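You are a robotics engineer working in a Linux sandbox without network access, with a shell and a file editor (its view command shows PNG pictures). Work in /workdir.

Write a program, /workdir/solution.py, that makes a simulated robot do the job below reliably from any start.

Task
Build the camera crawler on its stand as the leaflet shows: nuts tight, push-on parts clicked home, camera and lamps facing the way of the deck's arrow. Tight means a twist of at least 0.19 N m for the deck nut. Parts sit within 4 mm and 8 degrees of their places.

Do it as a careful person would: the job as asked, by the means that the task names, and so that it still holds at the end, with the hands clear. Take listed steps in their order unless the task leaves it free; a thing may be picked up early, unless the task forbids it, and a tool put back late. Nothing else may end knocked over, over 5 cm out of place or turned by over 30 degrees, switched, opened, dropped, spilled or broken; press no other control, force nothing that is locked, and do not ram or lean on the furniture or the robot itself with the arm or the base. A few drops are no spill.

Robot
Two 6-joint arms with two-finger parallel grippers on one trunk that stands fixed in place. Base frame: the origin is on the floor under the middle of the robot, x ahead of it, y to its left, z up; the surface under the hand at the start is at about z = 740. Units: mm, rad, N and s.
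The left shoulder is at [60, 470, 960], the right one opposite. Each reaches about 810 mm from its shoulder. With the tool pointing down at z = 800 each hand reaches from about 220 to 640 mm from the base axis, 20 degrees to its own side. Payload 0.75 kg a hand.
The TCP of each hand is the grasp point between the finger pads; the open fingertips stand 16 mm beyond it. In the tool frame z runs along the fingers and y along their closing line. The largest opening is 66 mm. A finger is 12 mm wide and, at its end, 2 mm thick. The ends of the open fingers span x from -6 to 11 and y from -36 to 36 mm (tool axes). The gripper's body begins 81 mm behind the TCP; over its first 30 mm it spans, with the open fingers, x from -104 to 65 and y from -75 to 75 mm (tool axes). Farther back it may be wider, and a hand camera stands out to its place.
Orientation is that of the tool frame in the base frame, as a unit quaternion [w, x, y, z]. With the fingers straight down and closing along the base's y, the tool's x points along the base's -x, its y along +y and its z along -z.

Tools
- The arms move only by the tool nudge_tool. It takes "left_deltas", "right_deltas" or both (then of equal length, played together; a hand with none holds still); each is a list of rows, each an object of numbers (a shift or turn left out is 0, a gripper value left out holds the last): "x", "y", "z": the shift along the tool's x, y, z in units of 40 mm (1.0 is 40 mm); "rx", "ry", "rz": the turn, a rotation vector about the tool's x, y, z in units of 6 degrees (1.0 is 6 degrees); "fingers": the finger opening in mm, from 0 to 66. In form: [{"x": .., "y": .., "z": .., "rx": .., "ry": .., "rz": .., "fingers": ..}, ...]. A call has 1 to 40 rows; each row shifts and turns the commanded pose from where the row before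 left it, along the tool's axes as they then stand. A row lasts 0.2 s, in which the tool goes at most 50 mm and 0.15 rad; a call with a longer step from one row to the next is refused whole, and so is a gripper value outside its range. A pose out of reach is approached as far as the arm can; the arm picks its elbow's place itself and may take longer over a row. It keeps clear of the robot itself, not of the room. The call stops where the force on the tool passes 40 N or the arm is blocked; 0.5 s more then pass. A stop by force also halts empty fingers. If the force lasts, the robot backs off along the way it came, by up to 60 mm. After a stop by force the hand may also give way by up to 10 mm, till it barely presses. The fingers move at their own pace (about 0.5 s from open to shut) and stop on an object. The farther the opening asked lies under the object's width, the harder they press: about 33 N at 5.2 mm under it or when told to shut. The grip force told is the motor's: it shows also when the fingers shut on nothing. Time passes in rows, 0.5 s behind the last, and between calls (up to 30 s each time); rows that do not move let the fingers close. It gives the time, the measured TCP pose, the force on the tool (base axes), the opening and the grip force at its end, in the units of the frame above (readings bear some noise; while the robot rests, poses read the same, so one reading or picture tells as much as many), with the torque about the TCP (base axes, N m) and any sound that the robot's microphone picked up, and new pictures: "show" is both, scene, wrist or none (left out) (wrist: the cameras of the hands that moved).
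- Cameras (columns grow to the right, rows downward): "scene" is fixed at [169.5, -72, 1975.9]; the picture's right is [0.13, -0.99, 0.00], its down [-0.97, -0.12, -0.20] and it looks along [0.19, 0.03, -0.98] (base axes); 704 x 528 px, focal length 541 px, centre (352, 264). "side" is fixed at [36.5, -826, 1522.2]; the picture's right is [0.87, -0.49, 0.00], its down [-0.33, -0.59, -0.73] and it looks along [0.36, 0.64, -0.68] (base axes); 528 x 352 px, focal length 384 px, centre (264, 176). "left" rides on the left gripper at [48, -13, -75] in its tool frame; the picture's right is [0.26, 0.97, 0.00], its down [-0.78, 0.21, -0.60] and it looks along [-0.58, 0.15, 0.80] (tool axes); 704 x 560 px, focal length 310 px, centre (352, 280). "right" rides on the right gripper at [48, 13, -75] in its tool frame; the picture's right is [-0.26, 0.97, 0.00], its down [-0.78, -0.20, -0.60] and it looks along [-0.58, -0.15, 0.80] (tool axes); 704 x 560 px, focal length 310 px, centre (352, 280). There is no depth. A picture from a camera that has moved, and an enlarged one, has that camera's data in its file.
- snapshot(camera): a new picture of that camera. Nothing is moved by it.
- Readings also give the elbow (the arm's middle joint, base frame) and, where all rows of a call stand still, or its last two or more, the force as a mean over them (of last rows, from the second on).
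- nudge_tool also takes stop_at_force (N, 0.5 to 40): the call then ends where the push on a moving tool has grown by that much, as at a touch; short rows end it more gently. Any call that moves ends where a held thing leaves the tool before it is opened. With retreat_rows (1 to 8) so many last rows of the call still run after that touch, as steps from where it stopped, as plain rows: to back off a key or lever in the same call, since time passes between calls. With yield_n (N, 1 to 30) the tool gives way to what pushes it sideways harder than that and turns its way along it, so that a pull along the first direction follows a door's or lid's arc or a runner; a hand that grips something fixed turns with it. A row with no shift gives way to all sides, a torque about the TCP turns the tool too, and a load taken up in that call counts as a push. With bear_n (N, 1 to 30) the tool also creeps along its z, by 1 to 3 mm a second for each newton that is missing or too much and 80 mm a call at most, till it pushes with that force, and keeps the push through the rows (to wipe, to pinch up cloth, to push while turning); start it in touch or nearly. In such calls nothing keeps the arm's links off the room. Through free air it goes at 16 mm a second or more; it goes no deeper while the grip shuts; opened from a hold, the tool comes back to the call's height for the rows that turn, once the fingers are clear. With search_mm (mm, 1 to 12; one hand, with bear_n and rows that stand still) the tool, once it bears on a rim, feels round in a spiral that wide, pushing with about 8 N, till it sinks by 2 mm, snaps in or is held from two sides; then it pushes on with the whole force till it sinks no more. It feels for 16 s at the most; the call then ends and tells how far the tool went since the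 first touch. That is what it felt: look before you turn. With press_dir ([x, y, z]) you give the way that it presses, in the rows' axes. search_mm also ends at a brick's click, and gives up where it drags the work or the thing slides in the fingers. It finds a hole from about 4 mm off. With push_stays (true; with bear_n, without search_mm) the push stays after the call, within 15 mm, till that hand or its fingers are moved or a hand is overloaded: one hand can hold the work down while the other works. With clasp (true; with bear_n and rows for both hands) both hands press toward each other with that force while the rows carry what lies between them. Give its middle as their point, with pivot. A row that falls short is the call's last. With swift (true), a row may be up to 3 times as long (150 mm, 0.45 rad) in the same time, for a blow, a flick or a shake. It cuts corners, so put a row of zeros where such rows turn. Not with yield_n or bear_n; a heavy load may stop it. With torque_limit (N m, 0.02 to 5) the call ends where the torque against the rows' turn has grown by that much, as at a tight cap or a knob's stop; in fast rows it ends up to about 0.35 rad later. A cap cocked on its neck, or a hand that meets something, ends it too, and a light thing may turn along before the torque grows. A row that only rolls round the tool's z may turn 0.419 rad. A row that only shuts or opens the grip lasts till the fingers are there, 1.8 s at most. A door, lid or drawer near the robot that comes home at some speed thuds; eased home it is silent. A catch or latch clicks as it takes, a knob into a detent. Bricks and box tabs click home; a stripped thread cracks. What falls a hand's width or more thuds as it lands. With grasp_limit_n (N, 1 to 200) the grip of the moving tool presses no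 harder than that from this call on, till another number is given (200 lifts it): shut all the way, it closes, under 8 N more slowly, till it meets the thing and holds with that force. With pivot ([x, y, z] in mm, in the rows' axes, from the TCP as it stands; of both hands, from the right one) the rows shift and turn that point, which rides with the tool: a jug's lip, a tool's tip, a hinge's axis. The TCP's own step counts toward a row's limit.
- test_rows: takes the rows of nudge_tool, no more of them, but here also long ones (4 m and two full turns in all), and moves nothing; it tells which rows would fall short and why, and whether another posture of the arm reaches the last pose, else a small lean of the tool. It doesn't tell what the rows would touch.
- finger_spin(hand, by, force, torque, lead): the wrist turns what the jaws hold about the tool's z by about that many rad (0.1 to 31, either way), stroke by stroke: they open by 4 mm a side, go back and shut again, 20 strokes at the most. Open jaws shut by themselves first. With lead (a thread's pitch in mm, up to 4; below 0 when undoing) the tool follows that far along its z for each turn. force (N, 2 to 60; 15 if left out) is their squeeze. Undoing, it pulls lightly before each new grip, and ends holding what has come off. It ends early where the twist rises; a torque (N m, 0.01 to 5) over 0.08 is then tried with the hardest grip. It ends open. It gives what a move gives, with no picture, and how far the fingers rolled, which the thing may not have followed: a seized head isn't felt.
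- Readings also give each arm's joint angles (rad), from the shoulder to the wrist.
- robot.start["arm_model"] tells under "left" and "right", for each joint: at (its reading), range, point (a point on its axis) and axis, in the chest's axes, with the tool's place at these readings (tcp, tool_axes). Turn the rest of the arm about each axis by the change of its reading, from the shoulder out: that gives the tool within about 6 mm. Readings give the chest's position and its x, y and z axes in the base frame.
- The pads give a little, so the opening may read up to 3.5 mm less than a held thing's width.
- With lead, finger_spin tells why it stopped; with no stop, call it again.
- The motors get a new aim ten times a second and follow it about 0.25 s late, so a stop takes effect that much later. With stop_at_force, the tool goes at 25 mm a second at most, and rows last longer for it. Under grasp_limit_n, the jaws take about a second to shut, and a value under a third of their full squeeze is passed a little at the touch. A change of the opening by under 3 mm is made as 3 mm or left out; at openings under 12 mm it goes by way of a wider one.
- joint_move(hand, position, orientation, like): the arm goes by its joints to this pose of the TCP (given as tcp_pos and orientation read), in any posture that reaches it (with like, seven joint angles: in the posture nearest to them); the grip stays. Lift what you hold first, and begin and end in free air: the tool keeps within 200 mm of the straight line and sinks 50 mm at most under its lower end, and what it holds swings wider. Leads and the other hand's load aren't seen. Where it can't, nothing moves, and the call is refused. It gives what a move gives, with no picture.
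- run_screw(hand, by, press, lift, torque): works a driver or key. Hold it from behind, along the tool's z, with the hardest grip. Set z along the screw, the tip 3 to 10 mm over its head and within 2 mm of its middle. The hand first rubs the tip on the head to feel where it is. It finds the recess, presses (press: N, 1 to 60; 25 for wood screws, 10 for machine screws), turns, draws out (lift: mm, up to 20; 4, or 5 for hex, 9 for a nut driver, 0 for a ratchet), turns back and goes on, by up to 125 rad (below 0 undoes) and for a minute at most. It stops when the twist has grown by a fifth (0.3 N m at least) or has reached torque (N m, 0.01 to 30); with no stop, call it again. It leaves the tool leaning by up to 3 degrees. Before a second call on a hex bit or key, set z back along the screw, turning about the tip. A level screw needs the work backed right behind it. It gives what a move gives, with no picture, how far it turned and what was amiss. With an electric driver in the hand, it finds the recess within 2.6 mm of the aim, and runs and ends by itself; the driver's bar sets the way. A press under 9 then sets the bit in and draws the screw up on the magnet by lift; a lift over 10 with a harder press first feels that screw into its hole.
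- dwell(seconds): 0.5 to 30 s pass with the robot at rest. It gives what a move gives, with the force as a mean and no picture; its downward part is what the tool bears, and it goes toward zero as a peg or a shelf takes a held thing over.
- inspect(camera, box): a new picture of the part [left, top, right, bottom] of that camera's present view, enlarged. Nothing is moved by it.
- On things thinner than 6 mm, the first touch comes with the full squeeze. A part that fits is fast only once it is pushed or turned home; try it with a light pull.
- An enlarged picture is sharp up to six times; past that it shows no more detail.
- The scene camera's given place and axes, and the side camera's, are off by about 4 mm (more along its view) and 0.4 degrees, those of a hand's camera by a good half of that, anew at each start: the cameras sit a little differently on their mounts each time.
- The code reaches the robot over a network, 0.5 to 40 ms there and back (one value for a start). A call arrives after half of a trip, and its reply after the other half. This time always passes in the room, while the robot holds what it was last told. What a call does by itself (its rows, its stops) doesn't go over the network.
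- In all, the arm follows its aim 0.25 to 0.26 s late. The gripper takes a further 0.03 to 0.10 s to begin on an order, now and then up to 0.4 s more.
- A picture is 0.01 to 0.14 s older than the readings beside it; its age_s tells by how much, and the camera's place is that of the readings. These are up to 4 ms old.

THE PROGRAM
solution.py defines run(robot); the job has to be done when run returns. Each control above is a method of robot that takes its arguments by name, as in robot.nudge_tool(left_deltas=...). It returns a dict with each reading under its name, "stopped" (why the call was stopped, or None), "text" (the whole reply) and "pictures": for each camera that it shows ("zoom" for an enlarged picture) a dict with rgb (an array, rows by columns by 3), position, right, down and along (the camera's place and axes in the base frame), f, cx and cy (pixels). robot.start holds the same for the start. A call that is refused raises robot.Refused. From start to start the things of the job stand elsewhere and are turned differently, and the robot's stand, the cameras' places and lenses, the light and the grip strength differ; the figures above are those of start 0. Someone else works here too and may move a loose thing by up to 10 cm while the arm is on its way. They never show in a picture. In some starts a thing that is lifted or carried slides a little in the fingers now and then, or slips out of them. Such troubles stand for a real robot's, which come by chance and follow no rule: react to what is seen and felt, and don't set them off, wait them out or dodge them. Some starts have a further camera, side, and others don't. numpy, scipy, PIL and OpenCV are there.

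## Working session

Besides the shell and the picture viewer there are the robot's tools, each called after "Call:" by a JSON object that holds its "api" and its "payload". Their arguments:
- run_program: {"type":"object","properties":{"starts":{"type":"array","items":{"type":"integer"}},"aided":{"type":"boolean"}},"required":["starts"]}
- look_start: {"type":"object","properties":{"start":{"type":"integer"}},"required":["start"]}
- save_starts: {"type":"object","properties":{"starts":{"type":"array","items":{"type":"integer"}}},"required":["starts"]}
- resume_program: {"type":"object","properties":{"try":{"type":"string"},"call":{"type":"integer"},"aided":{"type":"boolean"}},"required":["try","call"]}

Start 0 reads:
clock: 0.0
left_tcp_pos: [286.4, 37.5, 1051.3]
left_orientation: [-0.006, 0.003, 1.0, 0.01]
left_ft_force: [0.3, -0.1, 0.7]
left_wrist_torque: [-0.01, 0.0, -0.02]
left_grip_width: 66.0
left_finger_force: 0.0
left_joint angles: [1.087, 0.513, 0.0, 0.86, 0.002, 1.792, 1.082]
left_elbow: [151.9, 294.1, 1191.9]
right_tcp_pos: [346.3, -233.1, 1091.8]
right_orientation: [-0.007, -0.002, 1.0, -0.005]
right_ft_force: [1.3, 0.6, -0.6]
right_wrist_torque: [0.0, -0.02, 0.0]
right_grip_width: 66.0
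right_finger_force: 0.1
right_joint angles: [0.691, 0.059, 0.0, 1.391, 0.002, 1.709, 0.686]
right_elbow: [120.2, -420.8, 1256.0]
chest position: [0.0, -0.1, 960.0]
chest axes: [[1.0, 0.0004, 0.0], [-0.0004, 1.0, 0.0], [0.0, 0.0, 1.0]]
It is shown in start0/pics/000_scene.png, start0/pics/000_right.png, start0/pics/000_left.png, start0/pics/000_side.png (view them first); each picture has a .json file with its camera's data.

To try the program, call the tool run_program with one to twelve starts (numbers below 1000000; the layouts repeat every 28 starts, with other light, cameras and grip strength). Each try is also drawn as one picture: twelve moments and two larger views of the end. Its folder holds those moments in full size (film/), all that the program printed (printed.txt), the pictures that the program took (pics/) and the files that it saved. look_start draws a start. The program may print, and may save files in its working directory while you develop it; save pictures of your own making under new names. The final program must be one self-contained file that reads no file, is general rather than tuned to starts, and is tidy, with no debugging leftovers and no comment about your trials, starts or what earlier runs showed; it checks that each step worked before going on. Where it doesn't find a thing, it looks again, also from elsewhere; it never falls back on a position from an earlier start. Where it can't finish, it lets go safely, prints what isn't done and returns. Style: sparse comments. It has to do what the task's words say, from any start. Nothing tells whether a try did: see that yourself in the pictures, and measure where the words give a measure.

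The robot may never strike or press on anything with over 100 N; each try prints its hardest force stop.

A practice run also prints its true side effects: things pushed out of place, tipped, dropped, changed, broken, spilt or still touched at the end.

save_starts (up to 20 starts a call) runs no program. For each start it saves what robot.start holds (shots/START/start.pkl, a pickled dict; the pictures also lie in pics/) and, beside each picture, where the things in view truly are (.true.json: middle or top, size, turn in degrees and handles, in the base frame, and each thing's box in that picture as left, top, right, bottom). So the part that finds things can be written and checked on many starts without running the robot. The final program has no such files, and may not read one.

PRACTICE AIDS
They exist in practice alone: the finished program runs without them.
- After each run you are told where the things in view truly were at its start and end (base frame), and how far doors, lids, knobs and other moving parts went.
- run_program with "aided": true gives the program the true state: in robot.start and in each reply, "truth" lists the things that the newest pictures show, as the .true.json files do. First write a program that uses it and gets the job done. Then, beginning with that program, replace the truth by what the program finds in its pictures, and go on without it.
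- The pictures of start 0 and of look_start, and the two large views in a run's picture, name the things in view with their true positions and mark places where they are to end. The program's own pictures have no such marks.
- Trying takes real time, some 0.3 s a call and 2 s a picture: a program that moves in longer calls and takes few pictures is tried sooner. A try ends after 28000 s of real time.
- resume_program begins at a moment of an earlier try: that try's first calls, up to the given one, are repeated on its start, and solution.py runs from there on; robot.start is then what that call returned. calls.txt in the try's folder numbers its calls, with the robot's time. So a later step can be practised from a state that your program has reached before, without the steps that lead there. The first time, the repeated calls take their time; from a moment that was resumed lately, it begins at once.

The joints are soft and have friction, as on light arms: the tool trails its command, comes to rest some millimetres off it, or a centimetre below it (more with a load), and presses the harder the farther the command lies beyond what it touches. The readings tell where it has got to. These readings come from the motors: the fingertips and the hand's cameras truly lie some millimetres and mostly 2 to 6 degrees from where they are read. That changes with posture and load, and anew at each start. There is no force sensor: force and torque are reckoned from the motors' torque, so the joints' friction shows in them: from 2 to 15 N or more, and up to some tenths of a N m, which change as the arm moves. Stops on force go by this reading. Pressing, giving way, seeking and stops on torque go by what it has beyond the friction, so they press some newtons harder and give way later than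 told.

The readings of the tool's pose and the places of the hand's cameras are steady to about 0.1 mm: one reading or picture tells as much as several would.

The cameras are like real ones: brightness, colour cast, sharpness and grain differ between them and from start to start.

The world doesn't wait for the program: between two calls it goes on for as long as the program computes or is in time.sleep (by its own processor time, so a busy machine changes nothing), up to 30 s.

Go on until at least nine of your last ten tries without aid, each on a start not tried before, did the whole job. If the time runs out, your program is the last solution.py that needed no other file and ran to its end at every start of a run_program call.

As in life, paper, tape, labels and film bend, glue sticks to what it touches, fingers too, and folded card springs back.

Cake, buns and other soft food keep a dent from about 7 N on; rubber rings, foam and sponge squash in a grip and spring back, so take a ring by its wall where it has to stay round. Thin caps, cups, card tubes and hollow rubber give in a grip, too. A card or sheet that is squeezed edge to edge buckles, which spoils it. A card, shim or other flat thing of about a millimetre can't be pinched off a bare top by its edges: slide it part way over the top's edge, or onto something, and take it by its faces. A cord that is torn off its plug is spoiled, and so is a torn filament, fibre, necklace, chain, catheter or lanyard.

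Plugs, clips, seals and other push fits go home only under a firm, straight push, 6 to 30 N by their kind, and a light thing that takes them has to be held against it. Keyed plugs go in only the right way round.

```bash
cd /workdir; ls -laR . | head -100; nproc; free -g; python3 -c "import cv2, scipy, numpy; print(cv2.__version__, scipy.__version__, numpy.__version__)"
```

```text
.:
total 16
drwxr-xr-x  4 agent agent 4096 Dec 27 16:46 .
drwxr-xr-x 22 root  root  4096 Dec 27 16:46 ..
drwxr-xr-x  2 agent agent 4096 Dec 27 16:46 pics
drwxr-xr-x  3 agent agent 4096 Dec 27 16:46 start0

./pics:
total 8
drwxr-xr-x 2 agent agent 4096 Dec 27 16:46 .
drwxr-xr-x 4 agent agent 4096 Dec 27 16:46 ..

./start0:
total 12
drwxr-xr-x 3 agent agent 4096 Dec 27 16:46 .
drwxr-xr-x 4 agent agent 4096 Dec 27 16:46 ..
drwxr-xr-x 2 agent agent 4096 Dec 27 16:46 pics

./start0/pics:
total 1884
drwxr-xr-x 2 agent agent   4096 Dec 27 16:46 .
drwxr-xr-x 3 agent agent   4096 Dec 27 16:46 ..
-rw-r--r-- 1 agent agent    194 Jan  1  1970 000_left.json
-rw-r--r-- 1 agent agent 605382 Jan  1  1970 000_left.png
-rw-r--r-- 1 agent agent    198 Jan  1  1970 000_right.json
-rw-r--r-- 1 agent agent 538936 Jan  1  1970 000_right.png
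-rw-r--r-- 1 agent agent    194 Jan  1  1970 000_scene.json
-rw-r--r-- 1 agent agent 477563 Jan  1  1970 000_scene.png
-rw-r--r-- 1 agent agent    194 Jan  1  1970 000_side.json
-rw-r--r-- 1 agent agent 277763 Jan  1  1970 000_side.png
2
               total        used        free      shared  buff/cache   available
Mem:               3           0           3           0           0           3
Swap:              0           0           0
4.12.0 1.16.1 2.3.5
```

View /workdir/start0/pics/000_scene.png

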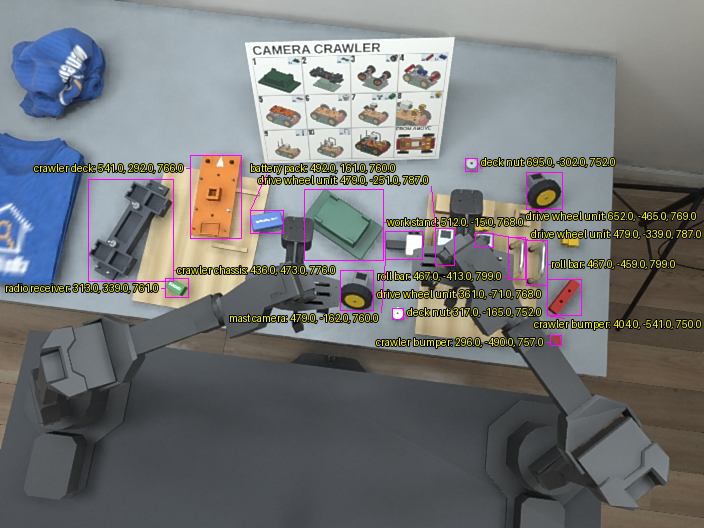

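View /workdir/start0/pics/000_right.png

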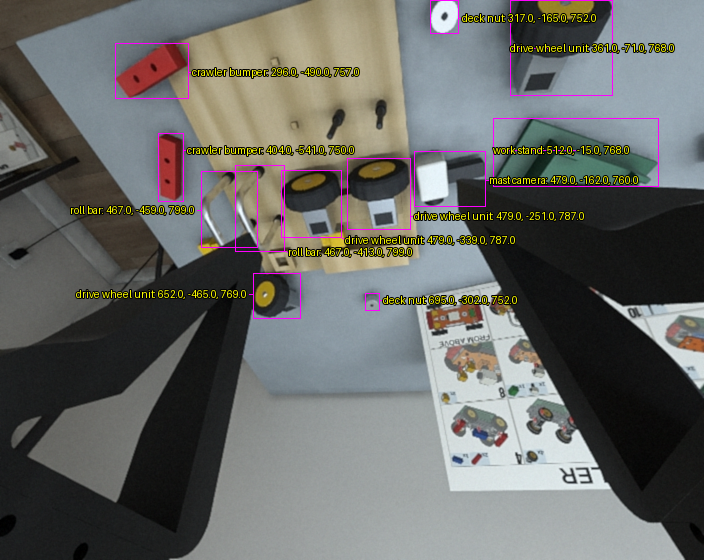

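View /workdir/start0/pics/000_left.png

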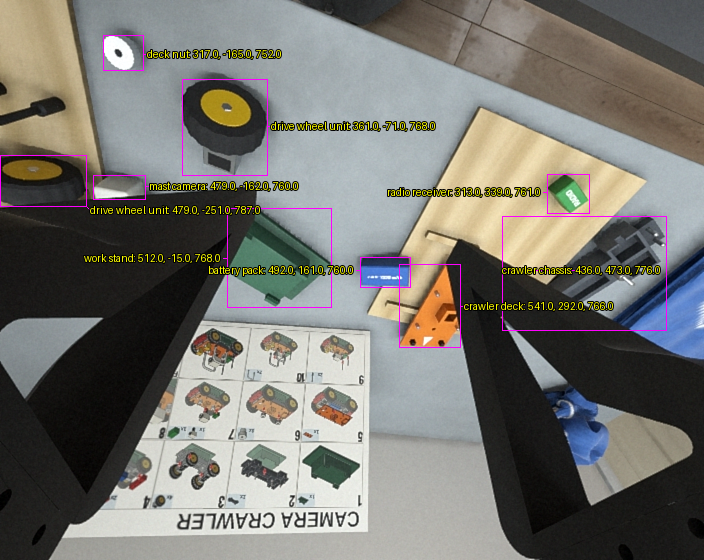

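View /workdir/start0/pics/000_side.png

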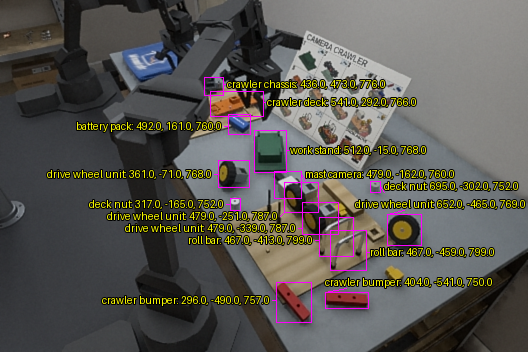

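Call:
{"api": "save_starts", "payload": {"starts": [0,1,2,3,4,5,6,7,8,9,10,11,12,13,14,15,16,17,18,19]}}

```text
shots/0: start.pkl, pics/000_scene.true.json, pics/000_right.true.json, pics/000_left.true.json, pics/000_side.true.json
shots/1: start.pkl, pics/000_scene.true.json, pics/000_right.true.json, pics/000_left.true.json, pics/000_side.true.json
shots/2: start.pkl, pics/000_scene.true.json, pics/000_right.true.json, pics/000_left.true.json, pics/000_side.true.json
shots/3: start.pkl, pics/000_scene.true.json, pics/000_right.true.json, pics/000_left.true.json, pics/000_side.true.json
shots/4: start.pkl, pics/000_scene.true.json, pics/000_right.true.json, pics/000_left.true.json, pics/000_side.true.json
shots/5: start.pkl, pics/000_scene.true.json, pics/000_right.true.json, pics/000_left.true.json, pics/000_side.true.json
shots/6: start.pkl, pics/000_scene.true.json, pics/000_right.true.json, pics/000_left.true.json, pics/000_side.true.json
shots/7: start.pkl, pics/000_scene.true.json, pics/000_right.true.json, pics/000_left.true.json, pics/000_side.true.json
shots/8: start.pkl, pics/000_scene.true.json, pics/000_right.true.json, pics/000_left.true.json, pics/000_side.true.json
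shots/9: start.pkl, pics/000_scene.true.json, pics/000_right.true.json, pics/000_left.true.json, pics/000_side.true.json
shots/10: start.pkl, pics/000_scene.true.json, pics/000_right.true.json, pics/000_left.true.json, pics/000_side.true.json
shots/11: start.pkl, pics/000_scene.true.json, pics/000_right.true.json, pics/000_left.true.json, pics/000_side.true.json
shots/12: start.pkl, pics/000_scene.true.json, pics/000_right.true.json, pics/000_left.true.json, pics/000_side.true.json
shots/13: start.pkl, pics/000_scene.true.json, pics/000_right.true.json, pics/000_left.true.json, pics/000_side.true.json
shots/14: start.pkl, pics/000_scene.true.json, pics/000_right.true.json, pics/000_left.true.json, pics/000_side.true.json
shots/15: start.pkl, pics/000_scene.true.json, pics/000_right.true.json, pics/000_left.true.json, pics/000_side.true.json
shots/16: start.pkl, pics/000_scene.true.json, pics/000_right.true.json, pics/000_left.true.json, pics/000_side.true.json
shots/17: start.pkl, pics/000_scene.true.json, pics/000_right.true.json, pics/000_left.true.json, pics/000_side.true.json
shots/18: start.pkl, pics/000_scene.true.json, pics/000_right.true.json, pics/000_left.true.json, pics/000_side.true.json
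shots/19: start.pkl, pics/000_scene.true.json, pics/000_right.true.json, pics/000_left.true.json, pics/000_side.true.json
```

```bash
cd /workdir; ls -R shots | head -40; cat start0/pics/*.json
```

```text
shots:
0
1
10
11
12
13
14
15
16
17
18
19
2
3
4
5
6
7
8
9

shots/0:
pics
start.pkl

shots/0/pics:
000_left.json
000_left.png
000_left.true.json
000_right.json
000_right.png
000_right.true.json
000_scene.json
000_scene.png
000_scene.true.json
000_side.json
000_side.png
000_side.true.json

{"position": [240.4, 24.3, 1125.8], "right": [-0.2503, 0.9679, 0.025], "down": [0.7841, 0.1876, 0.5916], "along": [0.5678, 0.1677, -0.8059], "f": 310.1, "cx": 352.0, "cy": 280.0, "age_s": 0.113}{"position": [300.6, -220.6, 1168.2], "right": [0.2531, 0.9673, -0.0134], "down": [0.7855, -0.1975, 0.5865], "along": [0.5646, -0.159, -0.8099], "f": 310.1, "cx": 352.0, "cy": 280.0, "age_s": 0.106}{"position": [169.5, -72.0, 1975.9], "right": [0.1274, -0.9918, 0.0], "down": [-0.9726, -0.125, -0.1958], "along": [0.1942, 0.025, -0.9806], "f": 541.0, "cx": 352.0, "cy": 264.0, "age_s": 0.097}{"position": [36.5, -826.0, 1522.2], "right": [0.8704, -0.4924, 0.0], "down": [-0.3344, -0.591, -0.7341], "along": [0.3615, 0.6389, -0.679], "f": 384.0, "cx": 264.0, "cy": 176.0, "age_s": 0.113}
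```

Call:
{"api": "save_starts", "payload": {"starts": [20,21,22,23,24,25,26,27,28,29,30,31,32,33,34,35,36,37,38,39]}}

```text
shots/20: start.pkl, pics/000_scene.true.json, pics/000_right.true.json, pics/000_left.true.json, pics/000_side.true.json
shots/21: start.pkl, pics/000_scene.true.json, pics/000_right.true.json, pics/000_left.true.json, pics/000_side.true.json
shots/22: start.pkl, pics/000_scene.true.json, pics/000_right.true.json, pics/000_left.true.json, pics/000_side.true.json
shots/23: start.pkl, pics/000_scene.true.json, pics/000_right.true.json, pics/000_left.true.json, pics/000_side.true.json
shots/24: start.pkl, pics/000_scene.true.json, pics/000_right.true.json, pics/000_left.true.json, pics/000_side.true.json
shots/25: start.pkl, pics/000_scene.true.json, pics/000_right.true.json, pics/000_left.true.json, pics/000_side.true.json
shots/26: start.pkl, pics/000_scene.true.json, pics/000_right.true.json, pics/000_left.true.json, pics/000_side.true.json
shots/27: start.pkl, pics/000_scene.true.json, pics/000_right.true.json, pics/000_left.true.json, pics/000_side.true.json
shots/28: start.pkl, pics/000_scene.true.json, pics/000_right.true.json, pics/000_left.true.json, pics/000_side.true.json
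shots/29: start.pkl, pics/000_scene.true.json, pics/000_right.true.json, pics/000_left.true.json, pics/000_side.true.json
shots/30: start.pkl, pics/000_scene.true.json, pics/000_right.true.json, pics/000_left.true.json, pics/000_side.true.json
shots/31: start.pkl, pics/000_scene.true.json, pics/000_right.true.json, pics/000_left.true.json, pics/000_side.true.json
shots/32: start.pkl, pics/000_scene.true.json, pics/000_right.true.json, pics/000_left.true.json, pics/000_side.true.json
shots/33: start.pkl, pics/000_scene.true.json, pics/000_right.true.json, pics/000_left.true.json, pics/000_side.true.json
shots/34: start.pkl, pics/000_scene.true.json, pics/000_right.true.json, pics/000_left.true.json, pics/000_side.true.json
shots/35: start.pkl, pics/000_scene.true.json, pics/000_right.true.json, pics/000_left.true.json, pics/000_side.true.json
shots/36: start.pkl, pics/000_scene.true.json, pics/000_right.true.json, pics/000_left.true.json, pics/000_side.true.json
shots/37: start.pkl, pics/000_scene.true.json, pics/000_right.true.json, pics/000_left.true.json, pics/000_side.true.json
shots/38: start.pkl, pics/000_scene.true.json, pics/000_right.true.json, pics/000_left.true.json, pics/000_side.true.json
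shots/39: start.pkl, pics/000_scene.true.json, pics/000_right.true.json, pics/000_left.true.json, pics/000_side.true.json
```

```bash
cd /workdir; cat shots/0/pics/000_scene.true.json; echo; python3 -c "
import pickle
d=pickle.load(open('shots/0/start.pkl','rb'))
for k,v in d.items():
    if k=='pictures':
        for c,p in v.items(): print(c,{a:(b if a!='rgb' else b.shape) for a,b in p.items()})
    else: print(k,':',v)
"
```

```text
{"time_s": 0.0, "things": [{"name": "work stand", "centre": [512.0, -15.0, 768.0], "size": [170.0, 96.0, 56.0], "yaw": -118.0, "tilt": 0, "foot_top_z": [740.0, 796.0], "box": [304, 189, 383, 260]}, {"name": "crawler chassis", "centre": [436.0, 473.0, 776.0], "size": [250.0, 99.0, 61.0], "yaw": 159.0, "tilt": 4, "foot_top_z": [739.0, 814.0], "box": [88, 179, 173, 281]}, {"name": "drive wheel unit", "centre": [479.0, -251.0, 787.0], "size": [76.0, 72.0, 76.0], "yaw": -90.0, "tilt": 0, "foot_top_z": [749.0, 825.0], "box": [435, 228, 454, 265]}, {"name": "drive wheel unit", "centre": [479.0, -339.0, 787.0], "size": [76.0, 72.0, 76.0], "yaw": -90.0, "tilt": 0, "foot_top_z": [749.0, 825.0], "box": [475, 233, 493, 247]}, {"name": "drive wheel unit", "centre": [361.0, -71.0, 768.0], "size": [76.0, 72.0, 76.0], "yaw": -97.0, "tilt": 26, "foot_top_z": [718.0, 818.0], "box": [340, 270, 373, 310]}, {"name": "drive wheel unit", "centre": [652.0, -465.0, 769.0], "size": [76.0, 72.0, 76.0], "yaw": -70.0, "tilt": 30, "foot_top_z": [718.0, 820.0], "box": [526, 172, 562, 209]}, {"name": "battery pack", "centre": [492.0, 161.0, 760.0], "size": [70.0, 35.0, 27.0], "yaw": 112.0, "tilt": 11, "foot_top_z": [740.0, 781.0], "box": [250, 210, 283, 233]}, {"name": "crawler bumper", "centre": [296.0, -490.0, 757.0], "size": [22.0, 90.0, 20.0], "yaw": -171.0, "tilt":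 9, "foot_top_z": [740.0, 775.0], "box": [550, 335, 561, 345]}, {"name": "crawler bumper", "centre": [404.0, -541.0, 750.0], "size": [22.0, 90.0, 20.0], "yaw": 56.0, "tilt": 0, "foot_top_z": [740.0, 760.0], "box": [547, 279, 581, 315]}, {"name": "crawler deck", "centre": [541.0, 292.0, 766.0], "size": [200.0, 96.0, 22.0], "yaw": 2.0, "tilt": 8, "foot_top_z": [749.0, 784.0], "box": [190, 155, 241, 238]}, {"name": "roll bar", "centre": [467.0, -413.0, 799.0], "size": [90.0, 14.0, 99.0], "yaw": 0.0, "tilt": 0, "foot_top_z": [749.0, 848.0], "box": [508, 237, 525, 279]}, {"name": "roll bar", "centre": [467.0, -459.0, 799.0], "size": [90.0, 14.0, 99.0], "yaw": 0.0, "tilt": 0, "foot_top_z": [749.0, 848.0], "box": [526, 240, 547, 285]}, {"name": "radio receiver", "centre": [313.0, 339.0, 761.0], "size": [24.0, 40.0, 24.0], "yaw": 157.0, "tilt": 0, "foot_top_z": [749.0, 773.0], "box": [165, 278, 188, 297]}, {"name": "mast camera", "centre": [479.0, -162.0, 760.0], "size": [60.0, 40.0, 82.0], "yaw": 3.0, "tilt": 90, "foot_top_z": [740.0, 780.0], "box": [385, 231, 422, 259]}, {"name": "deck nut", "centre": [317.0, -165.0, 752.0], "size": [25.0, 25.0, 25.0], "yaw": 86.0, "tilt": 0, "foot_top_z": [740.0, 765.0], "box": [392, 308, 403, 319]}, {"name": "deck nut", "centre": [695.0, -302.0, 752.0], "size": [25.0, 25.0, 25.0], "yaw": -116.0, "tilt": 0, "foot_top_z": [740.0, 765.0], "box": [465, 158, 477, 171]}]}
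stopped : None
text : clock: 0.0
left_tcp_pos: [286.4, 37.5, 1051.3]
left_orientation: [-0.006, 0.003, 1.0, 0.01]
left_ft_force: [0.3, -0.1, 0.7]
left_wrist_torque: [-0.01, 0.0, -0.02]
left_grip_width: 66.0
left_finger_force: 0.0
left_joint angles: [1.087, 0.513, 0.0, 0.86, 0.002, 1.792, 1.082]
left_elbow: [151.9, 294.1, 1191.9]
right_tcp_pos: [346.3, -233.1, 1091.8]
right_orientation: [-0.007, -0.002, 1.0, -0.005]
right_ft_force: [1.3, 0.6, -0.6]
right_wrist_torque: [0.0, -0.02, 0.0]
right_grip_width: 66.0
right_finger_force: 0.1
right_joint angles: [0.691, 0.059, 0.0, 1.391, 0.002, 1.709, 0.686]
right_elbow: [120.2, -420.8, 1256.0]
chest position: [0.0, -0.1, 960.0]
chest axes: [[1.0, 0.0004, 0.0], [-0.0004, 1.0, 0.0], [0.0, 0.0, 1.0]]
clock : 0.0
left_tcp_pos : [286.4, 37.5, 1051.3]
left_orientation : [-0.006, 0.003, 1.0, 0.01]
left_ft_force : [0.3, -0.1, 0.7]
left_wrist_torque : [-0.01, 0.0, -0.02]
left_grip_width : 66.0
left_finger_force : 0.0
left_joint angles : [1.087, 0.513, 0.0, 0.86, 0.002, 1.792, 1.082]
left_elbow : [151.9, 294.1, 1191.9]
right_tcp_pos : [346.3, -233.1, 1091.8]
right_orientation : [-0.007, -0.002, 1.0, -0.005]
right_ft_force : [1.3, 0.6, -0.6]
right_wrist_torque : [0.0, -0.02, 0.0]
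right_grip_width : 66.0
right_finger_force : 0.1
right_joint angles : [0.691, 0.059, 0.0, 1.391, 0.002, 1.709, 0.686]
right_elbow : [120.2, -420.8, 1256.0]
chest position : [0.0, -0.1, 960.0]
chest axes : [[1.0, 0.0004, 0.0], [-0.0004, 1.0, 0.0], [0.0, 0.0, 1.0]]
scene {'position': array([ 169.5,  -72. , 1975.9]), 'right': array([ 0.1274, -0.9918,  0.    ]), 'down': array([-0.9726, -0.125 , -0.1958]), 'along': array([ 0.1942,  0.025 , -0.9806]), 'f': 541.0, 'cx': 352.0, 'cy': 264.0, 'age_s': 0.097, 'rgb': (528, 704, 3)}
right {'position': array([ 300.6, -220.6, 1168.2]), 'right': array([ 0.2531,  0.9673, -0.0134]), 'down': array([ 0.7855, -0.1975,  0.5865]), 'along': array([ 0.5646, -0.159 , -0.8099]), 'f': 310.1, 'cx': 352.0, 'cy': 280.0, 'age_s': 0.106, 'rgb': (560, 704, 3)}
left {'position': array([ 240.4,   24.3, 1125.8]), 'right': array([-0.2503,  0.9679,  0.025 ]), 'down': array([0.7841, 0.1876, 0.5916]), 'along': array([ 0.5678,  0.1677, -0.8059]), 'f': 310.1, 'cx': 352.0, 'cy': 280.0, 'age_s': 0.113, 'rgb': (560, 704, 3)}
side {'position': array([  36.5, -826. , 1522.2]), 'right': array([ 0.8704, -0.4924,  0.    ]), 'down': array([-0.3344, -0.591 , -0.7341]), 'along': array([ 0.3615,  0.6389, -0.679 ]), 'f': 384.0, 'cx': 264.0, 'cy': 176.0, 'age_s': 0.113, 'rgb': (352, 528, 3)}
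arm_model : {'left': {'at': [1.08821, 0.51295, 0.0, 0.86062, 0.00105, 1.79298, 1.08263], 'range': [[-3.05433, 3.05433], [-1.81514, 1.22173], [0.0, 0.0], [0.03491, 3.10669], [-3.05433, 3.05433], [-1.8326, 2.19911], [-3.05433, 3.05433]], 'point': [[60.0, 470.0, -48.1], [60.0, 470.0, 0.0], [60.0, 470.0, 0.0], [152.4, 293.6, 232.2], [243.4, 119.9, 271.4], [289.0, 33.1, 291.0], [287.7, 35.3, 186.3]], 'axis': [[0.0, 0.0, -1.0], [0.8858, 0.4641, 0.0], [0.0, 0.0, 0.0], [0.8858, 0.4641, 0.0], [-0.4551, 0.8686, -0.196], [0.8859, 0.464, -0.001], [0.0124, -0.0216, 0.9997]], 'slides': [False, False, False, False, False, False, False], 'tcp': [286.6, 37.4, 91.3], 'tool_axes': [[-0.9999, 0.0048, 0.0117], [0.005, 0.9998, 0.0215], [-0.0116, 0.0215, -0.9997]]}, 'right': {'at': [0.69063, 0.05986, 0.0, 1.3919, 0.00157, 1.70868, 0.68644], 'range': [[-3.05433, 3.05433], [-1.81514, 1.22173], [0.0, 0.0], [0.03491, 3.10669], [-3.05433, 3.05433], [-1.8326, 2.19911], [-3.05433, 3.05433]], 'point': [[60.0, -470.0, -48.0], [60.0, -470.0, 0.0], [60.0, -470.0, 0.0], [119.6, -420.7, 295.9], [272.7, -294.2, 319.7], [349.3, -231.0, 331.6], [347.6, -232.1, 226.8]], 'axis': [[0.0, 0.0, 1.0], [-0.637, 0.7708, 0.0], [0.0, 0.0, 0.0], [-0.637, 0.7708, 0.0], [0.7654, 0.6325, 0.1188], [-0.6372, 0.7707, 0.0016], [-0.0155, -0.0107, -0.9998]], 'slides': [False, False, False, False, False, False, False], 'tcp': [346.2, -233.1, 131.8], 'tool_axes': [[-0.9999, -0.0035, 0.0148], [-0.0037, 0.9999, -0.0107], [-0.0147, -0.0107, -0.9998]]}}
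```

View /workdir/shots/0/pics/000_scene.png

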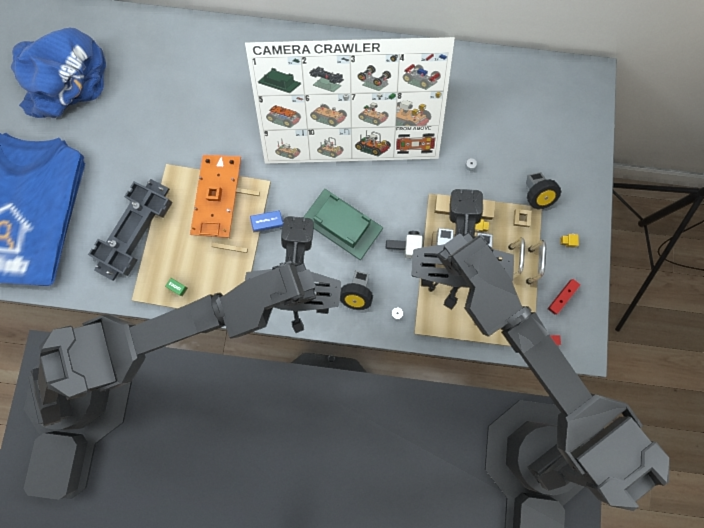

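```bash
cd /workdir; cat > solution.py <<'EOF'
import numpy as np
from PIL import Image
def run(robot):
    print(dir(robot))
    def save(r, name):
        for k, p in r["pictures"].items():
            Image.fromarray(p["rgb"]).save(f"{name}_{k}.png")
            print(name, k, p["rgb"].shape, {a: b for a, b in p.items() if a != "rgb"})
    r = robot.inspect(camera="scene", box=[240, 30, 460, 170]); save(r, "leaf")
    print(r["text"])
    for i, b in enumerate([[245,50,355,125],[345,50,455,125],[250,95,360,170],[345,95,455,170]]):
        r = robot.inspect(camera="scene", box=b); save(r, f"leaf{i}")
EOF
python3 - <<'EOF'
from PIL import Image
import numpy as np
for g in range(7):
    ims=[Image.open(f'/workdir/shots/{i}/pics/000_scene.png').convert('RGB') for i in range(g*4,g*4+4)]
    W=Image.new('RGB',(1408,1056))
    for k,im in enumerate(ims): W.paste(im,((k%2)*704,(k//2)*528))
    W.save(f'/workdir/pics/lay{g}.png')
EOF
```

```text
(no output)
```

Call:
{"api": "run_program", "payload": {"starts": [0], "aided": true}}

```text
start 0: the program ran to its end; ended at 1 s after 5 calls; force stops 0; side effects: none; picture: runs/003_start0/film.png
truly, at the start (base frame, mm): work stand middle [512.0, -15.0, 768.0], turned -118.0 degrees; crawler chassis middle [436.0, 473.0, 776.0], turned 159.0 degrees; drive wheel unit middle [479.0, -251.0, 787.0], turned -90.0 degrees; drive wheel unit middle [479.0, -339.0, 787.0], turned -90.0 degrees; drive wheel unit middle [361.0, -71.0, 768.0], turned -97.0 degrees; drive wheel unit middle [652.0, -465.0, 769.0], turned -70.0 degrees; battery pack middle [492.0, 161.0, 760.0], turned 112.0 degrees; crawler bumper middle [296.0, -490.0, 757.0], turned -171.0 degrees; crawler bumper middle [404.0, -541.0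, 750.0], turned 56.0 degrees; crawler deck middle [541.0, 292.0, 766.0], turned 2.0 degrees; roll bar middle [467.0, -413.0, 799.0], turned 0.0 degrees; roll bar middle [467.0, -459.0, 799.0], turned 0.0 degrees; radio receiver middle [313.0, 339.0, 761.0], turned 157.0 degrees; mast camera middle [479.0, -162.0, 760.0], turned 3.0 degrees; deck nut middle [317.0, -165.0, 752.0], turned 86.0 degrees; deck nut middle [695.0, -302.0, 752.0], turned -116.0 degrees
truly, at the end (base frame, mm): work stand middle [512.0, -15.0, 768.0], turned -118.0 degrees; crawler chassis middle [436.0, 473.0, 776.0], turned 159.0 degrees; drive wheel unit middle [479.0, -251.0, 787.0], turned -90.0 degrees; drive wheel unit middle [479.0, -339.0, 787.0], turned -90.0 degrees; drive wheel unit middle [361.0, -71.0, 768.0], turned -97.0 degrees; drive wheel unit middle [652.0, -465.0, 769.0], turned -70.0 degrees; battery pack middle [492.0, 161.0, 760.0], turned 112.0 degrees; crawler bumper middle [296.0, -490.0, 757.0], turned -171.0 degrees; crawler bumper middle [404.0, -541.0, 750.0], turned 56.0 degrees; crawler deck middle [541.0, 292.0, 766.0], turned 2.0 degrees; roll bar middle [467.0, -413.0, 799.0], turned 0.0 degrees; roll bar middle [467.0, -459.0, 799.0], turned 0.0 degrees; radio receiver middle [313.0, 339.0, 761.0], turned 157.0 degrees; mast camera middle [479.0, -162.0, 760.0], turned 3.0 degrees; deck nut middle [317.0, -165.0, 752.0], turned 86.0 degrees; deck nut middle [695.0, -302.0, 752.0], turned -116.0 degrees
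['Refused', '__class__', '__delattr__', '__dict__', '__dir__', '__doc__', '__eq__', '__firstlineno__', '__format__', '__ge__', '__getattr__', '__getattribute__', '__getstate__', '__gt__', '__hash__', '__init__', '__init_subclass__', '__le__', '__lt__', '__module__', '__ne__', '__new__', '__reduce__', '__reduce_ex__', '__repr__', '__setattr__', '__sizeof__', '__static_attributes__', '__str__', '__subclasshook__', '__weakref__', '_answer', '_n', 'start']
leaf zoom (528, 704, 3) {'position': array([ 169.5,  -72. , 1975.9]), 'right': array([ 0.1274, -0.9918,  0.    ]), 'down': array([-0.9726, -0.125 , -0.1958]), 'along': array([ 0.1942,  0.025 , -0.9806]), 'f': 1731.3, 'cx': 358.4, 'cy': 788.8, 'age_s': 0.11}
3.20 times; it has an f, cx and cy of its own
leaf0 zoom (528, 704, 3) {'position': array([ 169.5,  -72. , 1975.9]), 'right': array([ 0.1274, -0.9918,  0.    ]), 'down': array([-0.9726, -0.125 , -0.1958]), 'along': array([ 0.1942,  0.025 , -0.9806]), 'f': 3462.6, 'cx': 684.8, 'cy': 1393.6, 'age_s': 0.089}
leaf1 zoom (528, 704, 3) {'position': array([ 169.5,  -72. , 1975.9]), 'right': array([ 0.1274, -0.9918,  0.    ]), 'down': array([-0.9726, -0.125 , -0.1958]), 'along': array([ 0.1942,  0.025 , -0.9806]), 'f': 3462.6, 'cx': 44.8, 'cy': 1393.6, 'age_s': 0.112}
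leaf2 zoom (528, 704, 3) {'position': array([ 169.5,  -72. , 1975.9]), 'right': array([ 0.1274, -0.9918,  0.    ]), 'down': array([-0.9726, -0.125 , -0.1958]), 'along': array([ 0.1942,  0.025 , -0.9806]), 'f': 3462.6, 'cx': 652.8, 'cy': 1105.6, 'age_s': 0.091}
leaf3 zoom (528, 704, 3) {'position': array([ 169.5,  -72. , 1975.9]), 'right': array([ 0.1274, -0.9918,  0.    ]), 'down': array([-0.9726, -0.125 , -0.1958]), 'along': array([ 0.1942,  0.025 , -0.9806]), 'f': 3462.6, 'cx': 44.8, 'cy': 1105.6, 'age_s': 0.103}
```

View /workdir/pics/lay0.png

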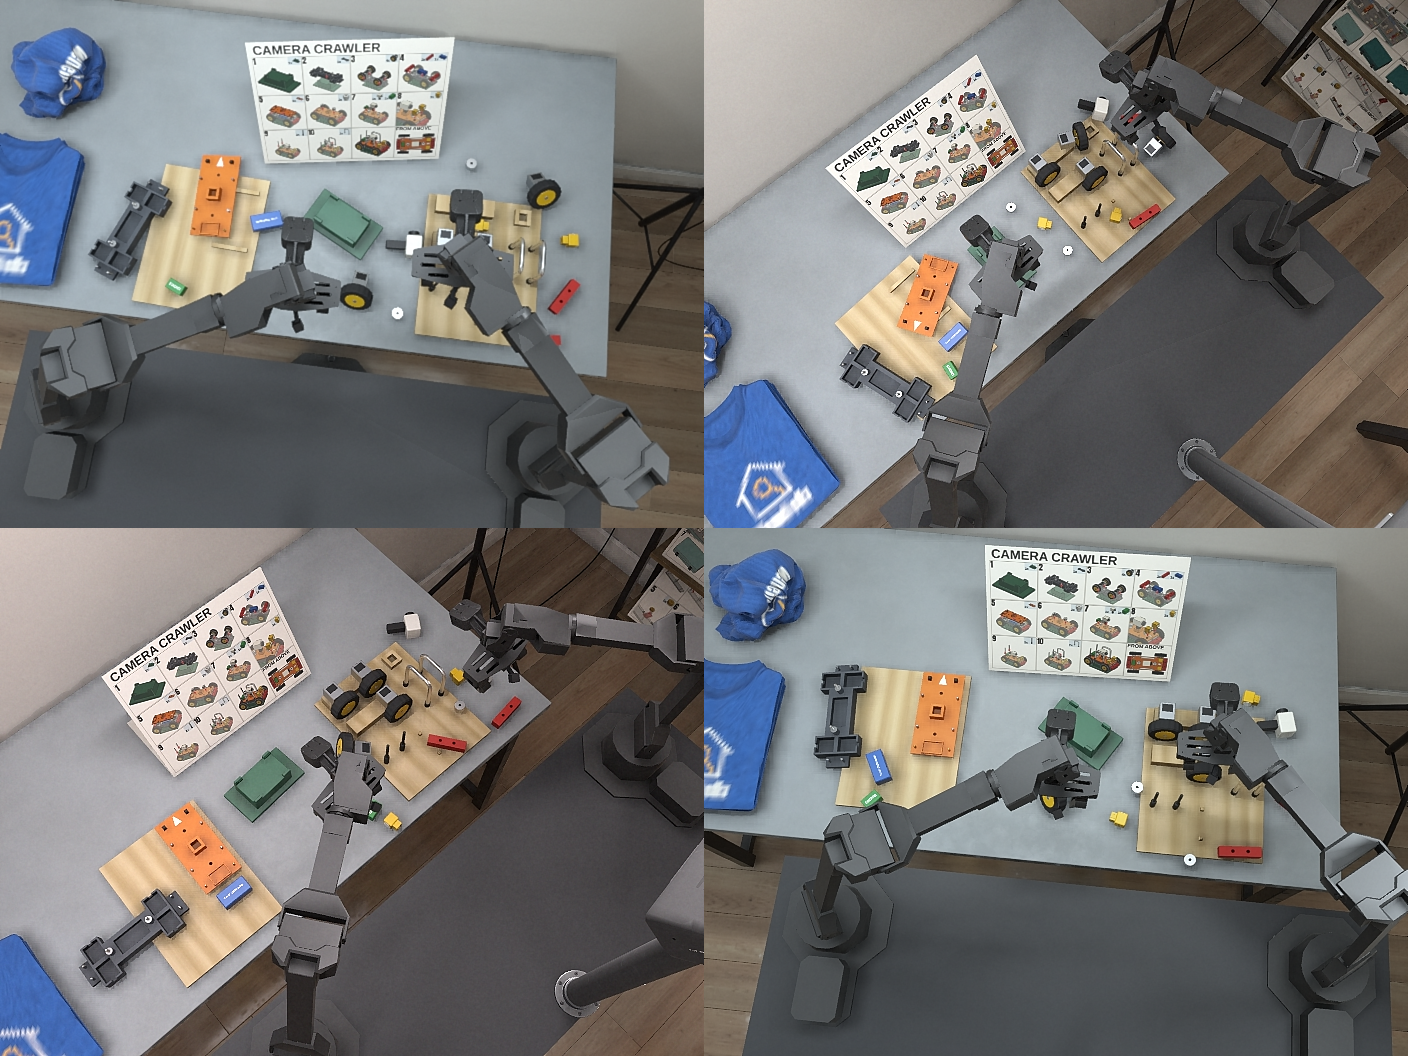

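```bash
cd /workdir; ls -R runs/003_start0; cat runs/003_start0/calls.txt
```

```text
runs/003_start0:
calls.txt
film
film.png
leaf0_zoom.png
leaf1_zoom.png
leaf2_zoom.png
leaf3_zoom.png
leaf_zoom.png
pics
printed.txt
solution.py

runs/003_start0/film:
00_0s.png
01_0s.png
02_0s.png
03_0s.png
04_0s.png
05_0s.png
06_1s.png
07_1s.png
08_1s.png
09_1s.png
10_1s.png
11_1s.png

runs/003_start0/pics:
000_left.json
000_left.png
000_right.json
000_right.png
000_scene.json
000_scene.png
000_side.json
000_side.png
001_zoom.json
001_zoom.png
002_zoom.json
002_zoom.png
003_zoom.json
003_zoom.png
004_zoom.json
004_zoom.png
005_zoom.json
005_zoom.png
1 0.1 s inspect
2 0.4 s inspect
3 0.7 s inspect
4 0.9 s inspect
5 1.2 s inspect
```

View /workdir/runs/003_start0/film.png

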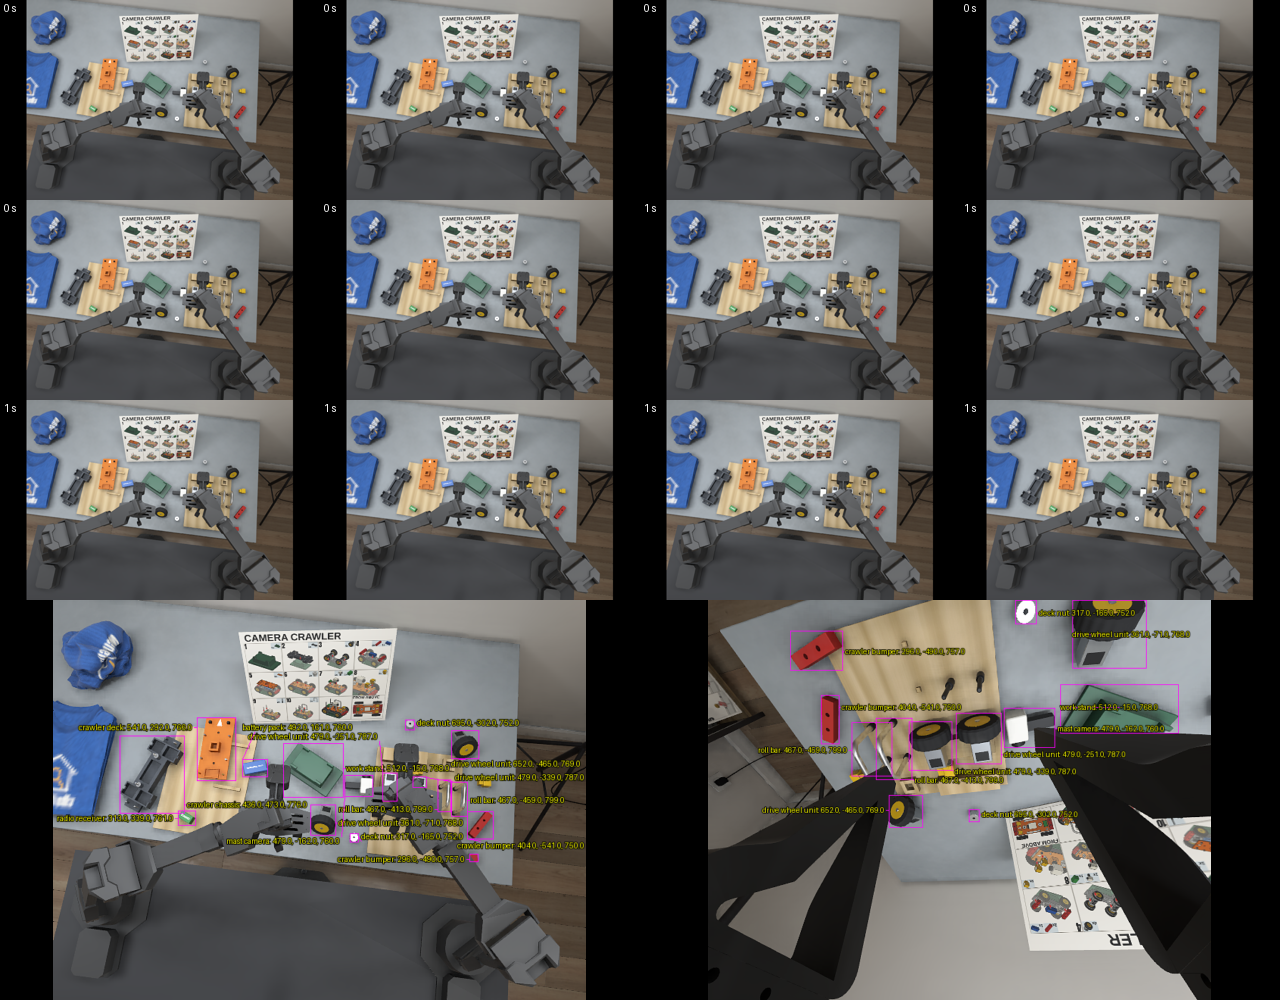

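```bash
cd /workdir; python3 - <<'EOF'
from PIL import Image
W=Image.new('RGB',(1408,1056))
for k in range(4): W.paste(Image.open(f'runs/003_start0/leaf{k}_zoom.png'),((k%2)*704,(k//2)*528))
W.save('pics/leaf.png')
EOF
```

```text
(no output)
```

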